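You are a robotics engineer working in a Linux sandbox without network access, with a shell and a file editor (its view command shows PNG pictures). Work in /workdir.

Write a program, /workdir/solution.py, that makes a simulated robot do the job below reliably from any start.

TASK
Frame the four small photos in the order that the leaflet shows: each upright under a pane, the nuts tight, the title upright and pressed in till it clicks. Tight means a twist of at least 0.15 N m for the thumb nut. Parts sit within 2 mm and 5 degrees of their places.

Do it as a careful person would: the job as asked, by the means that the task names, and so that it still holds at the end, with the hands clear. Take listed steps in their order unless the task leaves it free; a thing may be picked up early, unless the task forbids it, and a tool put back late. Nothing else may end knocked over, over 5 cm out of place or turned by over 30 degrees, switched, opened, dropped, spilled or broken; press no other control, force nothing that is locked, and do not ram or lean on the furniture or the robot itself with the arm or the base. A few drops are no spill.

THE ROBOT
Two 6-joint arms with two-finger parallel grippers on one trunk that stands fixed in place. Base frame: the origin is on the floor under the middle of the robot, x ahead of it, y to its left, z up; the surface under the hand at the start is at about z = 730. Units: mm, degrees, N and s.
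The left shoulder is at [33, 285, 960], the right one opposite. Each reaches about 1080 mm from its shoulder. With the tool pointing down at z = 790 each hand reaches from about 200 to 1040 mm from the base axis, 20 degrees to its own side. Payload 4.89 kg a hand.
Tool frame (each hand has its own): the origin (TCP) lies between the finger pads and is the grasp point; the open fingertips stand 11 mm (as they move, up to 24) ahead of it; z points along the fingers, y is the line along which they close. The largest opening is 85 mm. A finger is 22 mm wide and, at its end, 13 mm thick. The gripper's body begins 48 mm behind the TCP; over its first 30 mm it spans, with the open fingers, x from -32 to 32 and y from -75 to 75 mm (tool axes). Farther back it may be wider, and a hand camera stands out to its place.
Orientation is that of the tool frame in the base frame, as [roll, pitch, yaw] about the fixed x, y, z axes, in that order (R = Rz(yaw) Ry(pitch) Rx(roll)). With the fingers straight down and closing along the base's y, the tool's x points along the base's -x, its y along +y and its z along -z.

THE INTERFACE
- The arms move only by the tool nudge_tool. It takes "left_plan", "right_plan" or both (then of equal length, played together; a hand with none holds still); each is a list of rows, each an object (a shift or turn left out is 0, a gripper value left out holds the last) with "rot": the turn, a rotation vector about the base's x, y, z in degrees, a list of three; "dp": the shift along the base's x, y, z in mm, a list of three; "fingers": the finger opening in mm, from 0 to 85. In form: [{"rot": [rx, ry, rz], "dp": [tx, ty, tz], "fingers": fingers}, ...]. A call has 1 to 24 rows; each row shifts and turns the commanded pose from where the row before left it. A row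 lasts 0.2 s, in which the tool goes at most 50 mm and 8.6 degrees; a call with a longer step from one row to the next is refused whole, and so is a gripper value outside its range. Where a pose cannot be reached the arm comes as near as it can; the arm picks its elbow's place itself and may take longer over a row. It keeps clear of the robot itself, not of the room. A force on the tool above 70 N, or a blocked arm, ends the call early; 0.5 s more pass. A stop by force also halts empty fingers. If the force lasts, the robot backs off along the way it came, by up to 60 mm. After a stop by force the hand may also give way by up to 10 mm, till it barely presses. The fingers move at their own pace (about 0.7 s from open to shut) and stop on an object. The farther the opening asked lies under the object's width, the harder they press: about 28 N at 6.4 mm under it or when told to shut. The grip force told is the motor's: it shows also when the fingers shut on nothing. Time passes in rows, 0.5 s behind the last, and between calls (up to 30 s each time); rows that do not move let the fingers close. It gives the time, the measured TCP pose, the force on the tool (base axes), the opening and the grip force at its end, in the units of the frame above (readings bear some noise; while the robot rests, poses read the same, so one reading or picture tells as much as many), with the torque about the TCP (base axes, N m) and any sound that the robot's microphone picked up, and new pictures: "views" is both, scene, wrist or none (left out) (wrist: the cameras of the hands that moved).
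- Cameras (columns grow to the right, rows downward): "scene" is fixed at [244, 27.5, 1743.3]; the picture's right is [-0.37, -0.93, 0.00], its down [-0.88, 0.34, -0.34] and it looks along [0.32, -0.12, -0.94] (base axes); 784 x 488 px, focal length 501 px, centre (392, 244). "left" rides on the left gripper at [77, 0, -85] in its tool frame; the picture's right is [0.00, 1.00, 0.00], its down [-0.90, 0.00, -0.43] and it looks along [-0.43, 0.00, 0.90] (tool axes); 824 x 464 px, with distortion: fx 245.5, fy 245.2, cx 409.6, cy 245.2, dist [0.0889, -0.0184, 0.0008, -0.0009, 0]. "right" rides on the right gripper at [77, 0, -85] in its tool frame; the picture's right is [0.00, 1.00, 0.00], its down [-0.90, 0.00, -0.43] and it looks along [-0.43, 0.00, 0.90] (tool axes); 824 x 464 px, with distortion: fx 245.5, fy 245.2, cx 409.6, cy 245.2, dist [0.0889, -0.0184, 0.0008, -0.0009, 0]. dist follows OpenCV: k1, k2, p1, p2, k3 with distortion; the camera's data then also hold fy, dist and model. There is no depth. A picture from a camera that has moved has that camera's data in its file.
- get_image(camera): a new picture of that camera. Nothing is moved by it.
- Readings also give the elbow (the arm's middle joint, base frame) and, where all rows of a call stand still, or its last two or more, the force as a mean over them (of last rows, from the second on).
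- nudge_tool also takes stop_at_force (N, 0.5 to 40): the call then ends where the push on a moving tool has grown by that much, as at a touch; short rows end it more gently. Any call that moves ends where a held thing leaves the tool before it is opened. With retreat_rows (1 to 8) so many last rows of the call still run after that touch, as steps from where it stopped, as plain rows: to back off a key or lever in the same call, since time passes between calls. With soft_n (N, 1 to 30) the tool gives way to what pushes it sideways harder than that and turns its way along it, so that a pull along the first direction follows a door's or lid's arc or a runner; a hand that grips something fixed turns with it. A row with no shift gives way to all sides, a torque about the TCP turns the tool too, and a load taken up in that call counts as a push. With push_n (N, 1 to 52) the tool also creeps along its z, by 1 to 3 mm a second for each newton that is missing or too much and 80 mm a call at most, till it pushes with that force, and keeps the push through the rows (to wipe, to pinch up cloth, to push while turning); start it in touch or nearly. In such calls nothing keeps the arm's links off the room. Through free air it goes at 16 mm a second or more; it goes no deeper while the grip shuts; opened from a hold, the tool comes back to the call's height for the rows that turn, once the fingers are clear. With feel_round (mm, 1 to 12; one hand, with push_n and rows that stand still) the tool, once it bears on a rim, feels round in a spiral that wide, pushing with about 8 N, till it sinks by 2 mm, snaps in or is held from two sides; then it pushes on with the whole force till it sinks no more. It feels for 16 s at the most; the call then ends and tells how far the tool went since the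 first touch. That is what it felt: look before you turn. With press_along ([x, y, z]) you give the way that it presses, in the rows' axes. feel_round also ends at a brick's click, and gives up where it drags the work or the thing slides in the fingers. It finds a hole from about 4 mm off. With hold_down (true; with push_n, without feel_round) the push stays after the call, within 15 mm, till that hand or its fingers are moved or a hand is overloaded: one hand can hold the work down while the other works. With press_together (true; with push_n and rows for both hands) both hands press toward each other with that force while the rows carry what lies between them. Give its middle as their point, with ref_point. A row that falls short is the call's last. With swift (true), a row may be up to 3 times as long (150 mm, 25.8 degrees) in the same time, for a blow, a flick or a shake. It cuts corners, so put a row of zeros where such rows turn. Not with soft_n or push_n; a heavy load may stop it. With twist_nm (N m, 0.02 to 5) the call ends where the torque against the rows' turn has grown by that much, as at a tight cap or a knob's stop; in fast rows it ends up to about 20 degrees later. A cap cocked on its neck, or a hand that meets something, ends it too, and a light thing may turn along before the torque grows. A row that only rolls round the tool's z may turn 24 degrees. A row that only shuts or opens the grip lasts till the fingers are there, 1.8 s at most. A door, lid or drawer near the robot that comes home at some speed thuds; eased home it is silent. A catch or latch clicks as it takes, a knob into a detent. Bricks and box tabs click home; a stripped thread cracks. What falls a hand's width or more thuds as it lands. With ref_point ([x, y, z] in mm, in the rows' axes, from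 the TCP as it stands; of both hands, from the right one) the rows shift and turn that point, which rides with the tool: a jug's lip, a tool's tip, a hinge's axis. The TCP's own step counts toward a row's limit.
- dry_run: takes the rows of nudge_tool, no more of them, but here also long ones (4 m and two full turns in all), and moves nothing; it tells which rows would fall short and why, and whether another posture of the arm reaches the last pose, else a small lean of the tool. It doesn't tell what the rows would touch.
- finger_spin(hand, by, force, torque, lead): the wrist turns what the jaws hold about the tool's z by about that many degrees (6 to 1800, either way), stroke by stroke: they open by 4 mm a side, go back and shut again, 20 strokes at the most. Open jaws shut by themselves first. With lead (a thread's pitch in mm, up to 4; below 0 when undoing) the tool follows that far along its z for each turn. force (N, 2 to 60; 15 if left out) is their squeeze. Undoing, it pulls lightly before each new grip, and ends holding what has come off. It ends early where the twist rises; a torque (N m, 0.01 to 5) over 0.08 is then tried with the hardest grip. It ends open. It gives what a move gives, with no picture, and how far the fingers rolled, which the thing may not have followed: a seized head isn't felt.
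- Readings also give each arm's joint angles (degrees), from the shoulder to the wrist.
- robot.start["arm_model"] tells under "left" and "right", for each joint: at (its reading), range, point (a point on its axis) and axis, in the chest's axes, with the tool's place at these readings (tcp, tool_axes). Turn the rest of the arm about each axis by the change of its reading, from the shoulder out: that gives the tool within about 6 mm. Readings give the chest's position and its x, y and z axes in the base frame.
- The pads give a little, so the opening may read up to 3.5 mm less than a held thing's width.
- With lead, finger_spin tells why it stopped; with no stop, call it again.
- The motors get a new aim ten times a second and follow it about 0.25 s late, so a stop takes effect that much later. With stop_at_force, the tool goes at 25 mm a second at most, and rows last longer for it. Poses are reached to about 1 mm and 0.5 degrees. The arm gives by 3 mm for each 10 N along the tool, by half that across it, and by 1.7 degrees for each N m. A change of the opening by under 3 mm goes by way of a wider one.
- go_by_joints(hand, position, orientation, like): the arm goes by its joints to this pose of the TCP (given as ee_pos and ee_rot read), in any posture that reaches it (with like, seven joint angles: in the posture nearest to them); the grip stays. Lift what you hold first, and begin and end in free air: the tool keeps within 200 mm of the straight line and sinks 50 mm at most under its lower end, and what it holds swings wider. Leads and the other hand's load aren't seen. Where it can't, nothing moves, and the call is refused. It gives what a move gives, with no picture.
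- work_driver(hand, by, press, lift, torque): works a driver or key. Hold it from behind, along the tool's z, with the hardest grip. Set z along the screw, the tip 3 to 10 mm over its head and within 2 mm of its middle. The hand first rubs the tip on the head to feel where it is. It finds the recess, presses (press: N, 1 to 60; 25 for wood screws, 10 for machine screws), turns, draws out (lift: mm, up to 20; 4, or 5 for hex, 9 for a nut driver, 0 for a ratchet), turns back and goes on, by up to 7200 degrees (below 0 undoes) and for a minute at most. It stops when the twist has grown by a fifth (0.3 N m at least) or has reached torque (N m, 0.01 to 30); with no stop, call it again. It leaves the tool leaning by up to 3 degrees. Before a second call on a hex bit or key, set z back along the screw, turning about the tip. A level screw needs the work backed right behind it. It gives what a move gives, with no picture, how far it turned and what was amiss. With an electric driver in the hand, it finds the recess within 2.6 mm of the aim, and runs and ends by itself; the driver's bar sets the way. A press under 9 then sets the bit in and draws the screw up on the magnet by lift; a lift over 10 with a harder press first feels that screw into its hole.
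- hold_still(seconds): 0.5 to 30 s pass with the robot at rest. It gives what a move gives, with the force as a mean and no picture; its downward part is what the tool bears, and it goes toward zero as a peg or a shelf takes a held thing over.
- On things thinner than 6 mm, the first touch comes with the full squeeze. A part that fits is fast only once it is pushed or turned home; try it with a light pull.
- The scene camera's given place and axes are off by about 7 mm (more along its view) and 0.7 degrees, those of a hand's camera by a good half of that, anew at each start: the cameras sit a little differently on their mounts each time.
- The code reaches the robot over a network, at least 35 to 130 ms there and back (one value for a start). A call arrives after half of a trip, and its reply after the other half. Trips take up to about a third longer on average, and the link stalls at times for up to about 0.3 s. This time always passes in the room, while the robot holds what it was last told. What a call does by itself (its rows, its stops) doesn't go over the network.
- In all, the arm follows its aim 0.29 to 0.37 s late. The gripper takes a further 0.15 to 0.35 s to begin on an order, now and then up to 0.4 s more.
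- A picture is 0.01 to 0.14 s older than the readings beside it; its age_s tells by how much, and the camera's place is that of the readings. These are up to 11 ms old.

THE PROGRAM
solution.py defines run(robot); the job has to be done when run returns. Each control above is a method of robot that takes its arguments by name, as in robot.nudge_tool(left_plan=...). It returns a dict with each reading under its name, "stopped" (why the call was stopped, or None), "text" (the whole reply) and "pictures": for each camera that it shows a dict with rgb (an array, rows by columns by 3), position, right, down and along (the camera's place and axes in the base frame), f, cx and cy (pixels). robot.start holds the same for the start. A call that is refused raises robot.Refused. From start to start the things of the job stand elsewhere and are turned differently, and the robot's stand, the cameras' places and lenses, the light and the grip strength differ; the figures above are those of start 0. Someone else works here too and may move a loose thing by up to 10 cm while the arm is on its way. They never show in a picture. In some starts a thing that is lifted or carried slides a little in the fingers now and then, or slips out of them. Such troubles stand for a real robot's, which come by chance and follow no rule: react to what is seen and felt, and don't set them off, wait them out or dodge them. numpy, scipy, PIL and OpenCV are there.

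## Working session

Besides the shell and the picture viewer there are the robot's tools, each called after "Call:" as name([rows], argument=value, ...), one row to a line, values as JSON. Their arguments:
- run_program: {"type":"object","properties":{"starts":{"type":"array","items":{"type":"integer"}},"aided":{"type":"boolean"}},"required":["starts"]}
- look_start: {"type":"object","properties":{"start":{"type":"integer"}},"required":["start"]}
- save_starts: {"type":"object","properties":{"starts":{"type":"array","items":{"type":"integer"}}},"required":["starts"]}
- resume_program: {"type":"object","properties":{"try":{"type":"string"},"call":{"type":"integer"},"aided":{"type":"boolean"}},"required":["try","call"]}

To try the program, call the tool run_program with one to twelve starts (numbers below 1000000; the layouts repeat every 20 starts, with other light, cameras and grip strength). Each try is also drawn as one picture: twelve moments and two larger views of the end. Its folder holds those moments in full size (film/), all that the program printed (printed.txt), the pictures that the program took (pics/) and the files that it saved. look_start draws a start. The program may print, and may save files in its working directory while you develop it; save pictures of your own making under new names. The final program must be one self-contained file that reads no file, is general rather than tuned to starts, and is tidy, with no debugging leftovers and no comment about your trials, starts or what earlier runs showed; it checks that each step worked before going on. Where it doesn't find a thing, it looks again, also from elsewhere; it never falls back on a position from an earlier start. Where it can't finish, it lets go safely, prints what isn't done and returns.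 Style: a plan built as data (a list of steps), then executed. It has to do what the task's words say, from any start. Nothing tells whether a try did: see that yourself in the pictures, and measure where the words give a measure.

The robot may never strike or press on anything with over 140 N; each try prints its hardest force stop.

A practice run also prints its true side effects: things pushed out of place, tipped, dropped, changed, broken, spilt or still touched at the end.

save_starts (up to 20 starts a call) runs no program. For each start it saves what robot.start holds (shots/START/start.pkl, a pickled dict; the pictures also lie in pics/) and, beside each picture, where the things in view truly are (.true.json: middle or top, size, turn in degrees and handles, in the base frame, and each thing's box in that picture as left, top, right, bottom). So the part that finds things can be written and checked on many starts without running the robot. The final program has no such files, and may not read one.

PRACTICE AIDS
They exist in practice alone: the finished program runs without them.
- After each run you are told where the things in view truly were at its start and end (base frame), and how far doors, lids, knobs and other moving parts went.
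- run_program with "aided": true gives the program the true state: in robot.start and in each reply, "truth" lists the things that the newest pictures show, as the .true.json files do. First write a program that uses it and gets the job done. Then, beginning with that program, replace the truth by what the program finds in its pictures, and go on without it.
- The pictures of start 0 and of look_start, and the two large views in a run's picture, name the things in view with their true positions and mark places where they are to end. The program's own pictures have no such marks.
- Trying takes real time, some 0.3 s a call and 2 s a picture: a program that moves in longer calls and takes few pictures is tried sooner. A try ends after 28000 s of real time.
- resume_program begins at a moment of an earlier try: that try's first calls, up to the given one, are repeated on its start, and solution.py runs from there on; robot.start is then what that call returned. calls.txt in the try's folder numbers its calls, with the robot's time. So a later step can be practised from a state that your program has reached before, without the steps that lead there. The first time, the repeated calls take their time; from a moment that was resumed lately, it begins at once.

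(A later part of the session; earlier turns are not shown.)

```bash
cd /workdir; python dev/judge.py <<'E'
342 : pocketed back board middle [809.0, 94.0, 757.0], turned -91.0 degrees; small poppy photo middle [818.0, 202.0, 751.0], turned -90.0 degrees; acrylic pane middle [816.0, 58.0, 755.0], turned -91.0 degrees; small beach photo middle [817.0, 130.0, 751.0], turned -91.0 degrees; acrylic pane middle [818.0, 202.0, 755.0], turned -91.0 degrees; small autumn photo middle [816.0, 58.0, 751.0], turned -91.0 degrees; acrylic pane middle [815.0, -14.0, 755.0], turned -91.0 degrees; small snow photo middle [815.0, -14.0, 751.0], turned -91.0 degrees; acrylic pane middle [817.0, 130.0, 755.0], turned -91.0 degrees; four-window front middle [810.0, 95.0, 762.0], turned -91.0 degrees; thumb nut middle [864.0, 241.0, 772.0], turned -76.0 degrees; thumb nut middle [754.0, -53.0, 772.0], turned -82.0 degrees; thumb nut middle [860.0, -55.0, 772.0], turned 122.0 degrees; thumb nut middle [758.0, 243.0, 772.0], turned 105.0 degrees; title plate middle [764.0, 95.0, 768.0], turned -91.0 degrees
350 : pocketed back board middle [744.0, -48.0, 757.0], turned -92.0 degrees; small poppy photo middle [756.0, 59.0, 751.0], turned -92.0 degrees; acrylic pane middle [753.0, -12.0, 755.0], turned -92.0 degrees; small beach photo middle [753.0, -12.0, 751.0], turned -92.0 degrees; acrylic pane middle [750.0, -84.0, 755.0], turned -92.0 degrees; small autumn photo middle [750.0, -84.0, 751.0], turned -93.0 degrees; acrylic pane middle [747.0, -156.0, 755.0], turned -92.0 degrees; small snow photo middle [747.0, -156.0, 751.0], turned -92.0 degrees; acrylic pane middle [756.0, 60.0, 755.0], turned -92.0 degrees; four-window front middle [744.0, -47.0, 762.0], turned -93.0 degrees; thumb nut middle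 [791.0, -198.0, 772.0], turned 172.0 degrees; thumb nut middle [803.0, 98.0, 772.0], turned 172.0 degrees; thumb nut middle [697.0, 102.0, 772.0], turned 155.0 degrees; thumb nut middle [685.0, -194.0, 772.0], turned -73.0 degrees; title plate middle [698.0, -45.0, 768.0], turned -93.0 degrees
352 : pocketed back board middle [705.0, -17.0, 757.0], turned -91.0 degrees; small poppy photo middle [714.0, 91.0, 751.0], turned -91.0 degrees; acrylic pane middle [713.0, 19.0, 755.0], turned -91.0 degrees; small beach photo middle [713.0, 19.0, 751.0], turned -91.0 degrees; acrylic pane middle [710.0, -125.0, 755.0], turned -91.0 degrees; small autumn photo middle [711.0, -53.0, 751.0], turned -91.0 degrees; acrylic pane middle [711.0, -53.0, 755.0], turned -91.0 degrees; small snow photo middle [710.0, -125.0, 751.0], turned -91.0 degrees; acrylic pane middle [714.0, 91.0, 755.0], turned -91.0 degrees; four-window front middle [704.0, -17.0, 762.0], turned -91.0 degrees; thumb nut middle [760.0, 130.0, 772.0], turned 45.0 degrees; thumb nut middle [649.0, -164.0, 772.0], turned 172.0 degrees; thumb nut middle [654.0, 132.0, 772.0], turned 75.0 degrees; thumb nut middle [755.0, -166.0, 772.0], turned 134.0 degrees; title plate middle [658.0, -16.0, 768.0], turned -91.0 degrees
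353 : pocketed back board middle [701.0, -15.0, 757.0], turned -90.0 degrees; small poppy photo middle [707.0, 94.0, 751.0], turned -90.0 degrees; acrylic pane middle [707.0, 94.0, 755.0], turned -90.0 degrees; small beach photo middle [707.0, 22.0, 751.0], turned -90.0 degrees; acrylic pane middle [708.0, -122.0, 755.0], turned -90.0 degrees; small autumn photo middle [708.0, -50.0, 751.0], turned -90.0 degrees; acrylic pane middle [708.0, -50.0, 755.0], turned -90.0 degrees; small snow photo middle [708.0, -123.0, 751.0], turned -90.0 degrees; acrylic pane middle [708.0, 22.0, 755.0], turned -90.0 degrees; four-window front middle [701.0, -14.0, 762.0], turned -90.0 degrees; thumb nut middle [754.0, -162.0, 772.0], turned 101.0 degrees; thumb nut middle [648.0, -163.0, 772.0], turned -102.0 degrees; thumb nut middle [647.0, 133.0, 772.0], turned -177.0 degrees; thumb nut middle [753.0, 134.0, 772.0], turned 106.0 degrees; title plate middle [655.0, -14.0, 768.0], turned -90.0 degrees
355 : pocketed back board middle [807.0, -51.0, 757.0], turned -90.0 degrees; small poppy photo middle [814.0, 57.0, 751.0], turned -90.0 degrees; acrylic pane middle [814.0, -15.0, 755.0], turned -90.0 degrees; small beach photo middle [814.0, -16.0, 751.0], turned -90.0 degrees; acrylic pane middle [813.0, -88.0, 755.0], turned -90.0 degrees; small autumn photo middle [813.0, -87.0, 751.0], turned -90.0 degrees; acrylic pane middle [813.0, -159.0, 755.0], turned -90.0 degrees; small snow photo middle [813.0, -160.0, 751.0], turned -90.0 degrees; acrylic pane middle [815.0, 57.0, 755.0], turned -90.0 degrees; four-window front middle [807.0, -51.0, 762.0], turned -91.0 degrees; thumb nut middle [861.0, 96.0, 772.0], turned 145.0 degrees; thumb nut middle [859.0, -200.0, 772.0], turned -118.0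 degrees; thumb nut middle [753.0, -199.0, 772.0], turned 108.0 degrees; thumb nut middle [755.0, 97.0, 772.0], turned 132.0 degrees; title plate middle [761.0, -50.0, 768.0], turned -90.0 degrees
356 : pocketed back board middle [656.0, -22.0, 757.0], turned -91.0 degrees; small poppy photo middle [665.0, 86.0, 751.0], turned -91.0 degrees; acrylic pane middle [664.0, 13.0, 755.0], turned -91.0 degrees; small beach photo middle [664.0, 13.0, 751.0], turned -91.0 degrees; acrylic pane middle [661.0, -131.0, 755.0], turned -91.0 degrees; small autumn photo middle [662.0, -59.0, 751.0], turned -91.0 degrees; acrylic pane middle [662.0, -59.0, 755.0], turned -91.0 degrees; small snow photo middle [661.0, -131.0, 751.0], turned -91.0 degrees; acrylic pane middle [666.0, 85.0, 755.0], turned -91.0 degrees; four-window front middle [657.0, -22.0, 762.0], turned -91.0 degrees; thumb nut middle [606.0, 127.0, 772.0], turned -155.0 degrees; thumb nut middle [706.0, -171.0, 772.0], turned -20.0 degrees; thumb nut middle [712.0, 125.0, 772.0], turned 86.0 degrees; thumb nut middle [600.0, -169.0, 772.0], turned 126.0 degrees; title plate middle [611.0, -21.0, 768.0], turned -91.0 degrees
357 : pocketed back board middle [766.0, -104.0, 757.0], turned -89.0 degrees; small poppy photo middle [772.0, 4.0, 751.0], turned -89.0 degrees; acrylic pane middle [774.0, -211.0, 755.0], turned -89.0 degrees; small beach photo middle [772.0, -67.0, 751.0], turned -89.0 degrees; acrylic pane middle [773.0, -68.0, 755.0], turned -90.0 degrees; small autumn photo middle [773.0, -139.0, 751.0], turned -89.0 degrees; acrylic pane middle [773.0, -140.0, 755.0], turned -89.0 degrees; small snow photo middle [774.0, -211.0, 751.0], turned -89.0 degrees; acrylic pane middle [772.0, 4.0, 755.0], turned -89.0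 degrees; four-window front middle [766.0, -104.0, 762.0], turned -89.0 degrees; thumb nut middle [820.0, -251.0, 772.0], turned -141.0 degrees; thumb nut middle [714.0, -252.0, 772.0], turned 85.0 degrees; thumb nut middle [818.0, 45.0, 772.0], turned 87.0 degrees; thumb nut middle [712.0, 44.0, 772.0], turned -132.0 degrees; title plate middle [720.0, -105.0, 768.0], turned -89.0 degrees
358 : pocketed back board middle [811.0, -12.0, 757.0], turned -89.0 degrees; small poppy photo middle [815.0, 96.0, 751.0], turned -89.0 degrees; acrylic pane middle [817.0, 24.0, 755.0], turned -89.0 degrees; small beach photo middle [817.0, 24.0, 751.0], turned -89.0 degrees; acrylic pane middle [819.0, -48.0, 755.0], turned -89.0 degrees; small autumn photo middle [819.0, -48.0, 751.0], turned -89.0 degrees; acrylic pane middle [820.0, -120.0, 755.0], turned -89.0 degrees; small snow photo middle [821.0, -120.0, 751.0], turned -89.0 degrees; acrylic pane middle [815.0, 96.0, 755.0], turned -89.0 degrees; four-window front middle [810.0, -12.0, 762.0], turned -89.0 degrees; thumb nut middle [860.0, 137.0, 772.0], turned 168.0 degrees; thumb nut middle [867.0, -159.0, 772.0], turned -166.0 degrees; thumb nut middle [761.0, -161.0, 772.0], turned -170.0 degrees; thumb nut middle [754.0, 135.0, 772.0], turned -137.0 degrees; title plate middle [764.0, -13.0, 768.0], turned -88.0 degrees
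E
for r in 352 355 357 358; do echo $r $(awk '/finger_spin/{printf "%s(+%.0f) ", $2, $2-p} {p=$2}' runs/037_start$r/calls.txt); done
```

```text
342 14 parts; worst xy 1.4 z 0 turn 1
350 14 parts; worst xy 1.4 z 0 turn 1
352 14 parts; worst xy 1.0 z 0 turn 0
353 14 parts; worst xy 1.4 z 0 turn 0
355 14 parts; worst xy 1.4 z 0 turn 1
356 14 parts; worst xy 1.4 z 0 turn 0
357 14 parts; worst xy 1.8 z 0 turn 1
358 14 parts; worst xy 1.4 z 0 turn 1
352 735.4(+63) 797.8(+61) 862.4(+64) 891.8(+28) 1049.1(+63) 1111.5(+61) 1175.2(+63) 1229.7(+53) 1369.8(+64) 1432.5(+62) 1496.3(+63) 1557.1(+60) 1678.4(+69) 1750.6(+71) 1790.7(+39) 1930.3(+64) 1993.6(+62) 2056.7(+62) 2110.5(+53)
355 727.4(+65) 791.3(+63) 869.4(+77) 952.5(+82) 1086.6(+71) 1147.2(+60) 1188.7(+40) 1394.2(+64) 1458.5(+63) 1519.3(+60) 1663.9(+65) 1727.5(+62) 1788.6(+60) 1964.4(+65) 2027.4(+62) 2066.3(+38)
357 738.4(+65) 802.7(+63) 841.2(+37) 973.8(+64) 1037.6(+63) 1102.5(+64) 1134.0(+30) 1276.1(+65) 1339.8(+62) 1404.5(+64) 1563.2(+64) 1626.8(+62) 1690.8(+63) 1753.1(+61) 1864.1(+75) 1894.7(+29)
358 773.3(+64) 837.9(+64) 873.9(+35) 995.2(+64) 1058.8(+62) 1104.5(+45) 1364.7(+64) 1428.0(+62) 1474.5(+45) 1709.2(+64) 1773.9(+64) 1811.0(+36)
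```

```bash
cd /workdir; md5sum solution.py runs/03[457]_*/solution.py | cut -c1-32 | sort | uniq -c; awk 'length>120' solution.py | wc -l; cat runs/03[457]_*/printed.txt | sed 's/row [0-9]* ([a-z]* hand)//; s/^[a-z 0-9]*: //; s/[0-9]//g' | sort | uniq -c; grep -l 'left the tool' runs/03[457]_*/printed.txt | wc -l; python - <<'E'
import glob,cv2,numpy as np
ims=[]
for d in sorted(glob.glob('/workdir/runs/037_*')):
    f=sorted((p for p in glob.glob(d+'/pics/*.png')),key=lambda p:int(p.split('/')[-1].split('_')[0]))[-1]
    im=cv2.resize(cv2.imread(f),None,fx=0.6,fy=0.6,interpolation=cv2.INTER_AREA); cv2.putText(im,d[-3:],(5,18),0,0.6,(0,255,255),2); ims.append(im)
ims.append(ims[0]*0)
cv2.imwrite('/tmp/v.png',np.vstack([np.hstack(ims[i:i+3]) for i in range(0,9,3)]))
E
```

```text
     21 d3d581102e30ef09898b215c0f21bfa4
0
     13 stopped in : the held thing left the tool; the commanded pose is now the measured one
      1 the fingers met something beside the nut 
      3 the nut  is not tight
      1 the nut  slides over the thread, so it is upside down
      1 the nut  was hemmed in and had to be slid aside
      1 the pane  is not in the fingers
      1 the spring photo does not go in
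8
```

View /tmp/v.png

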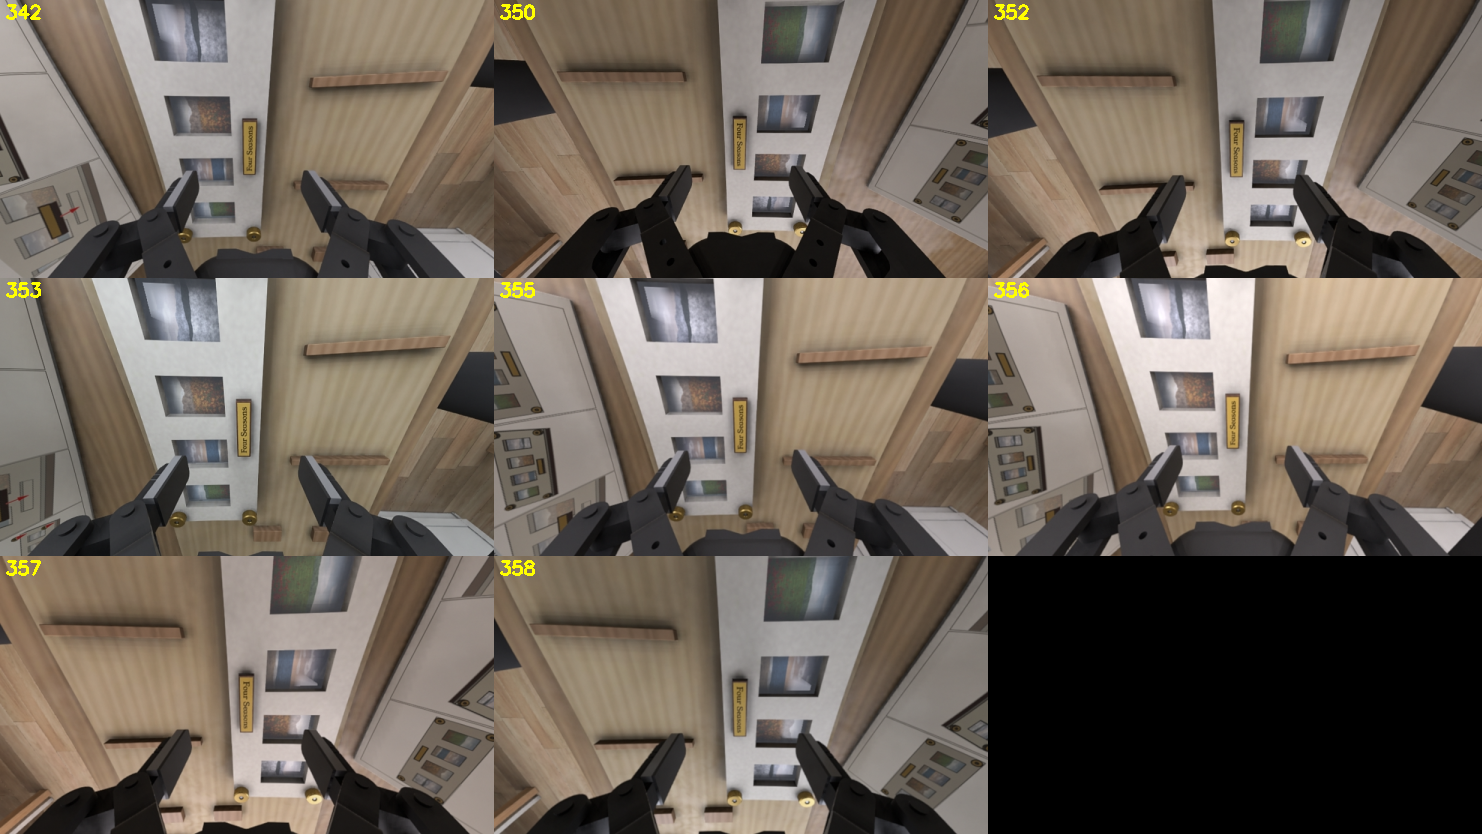

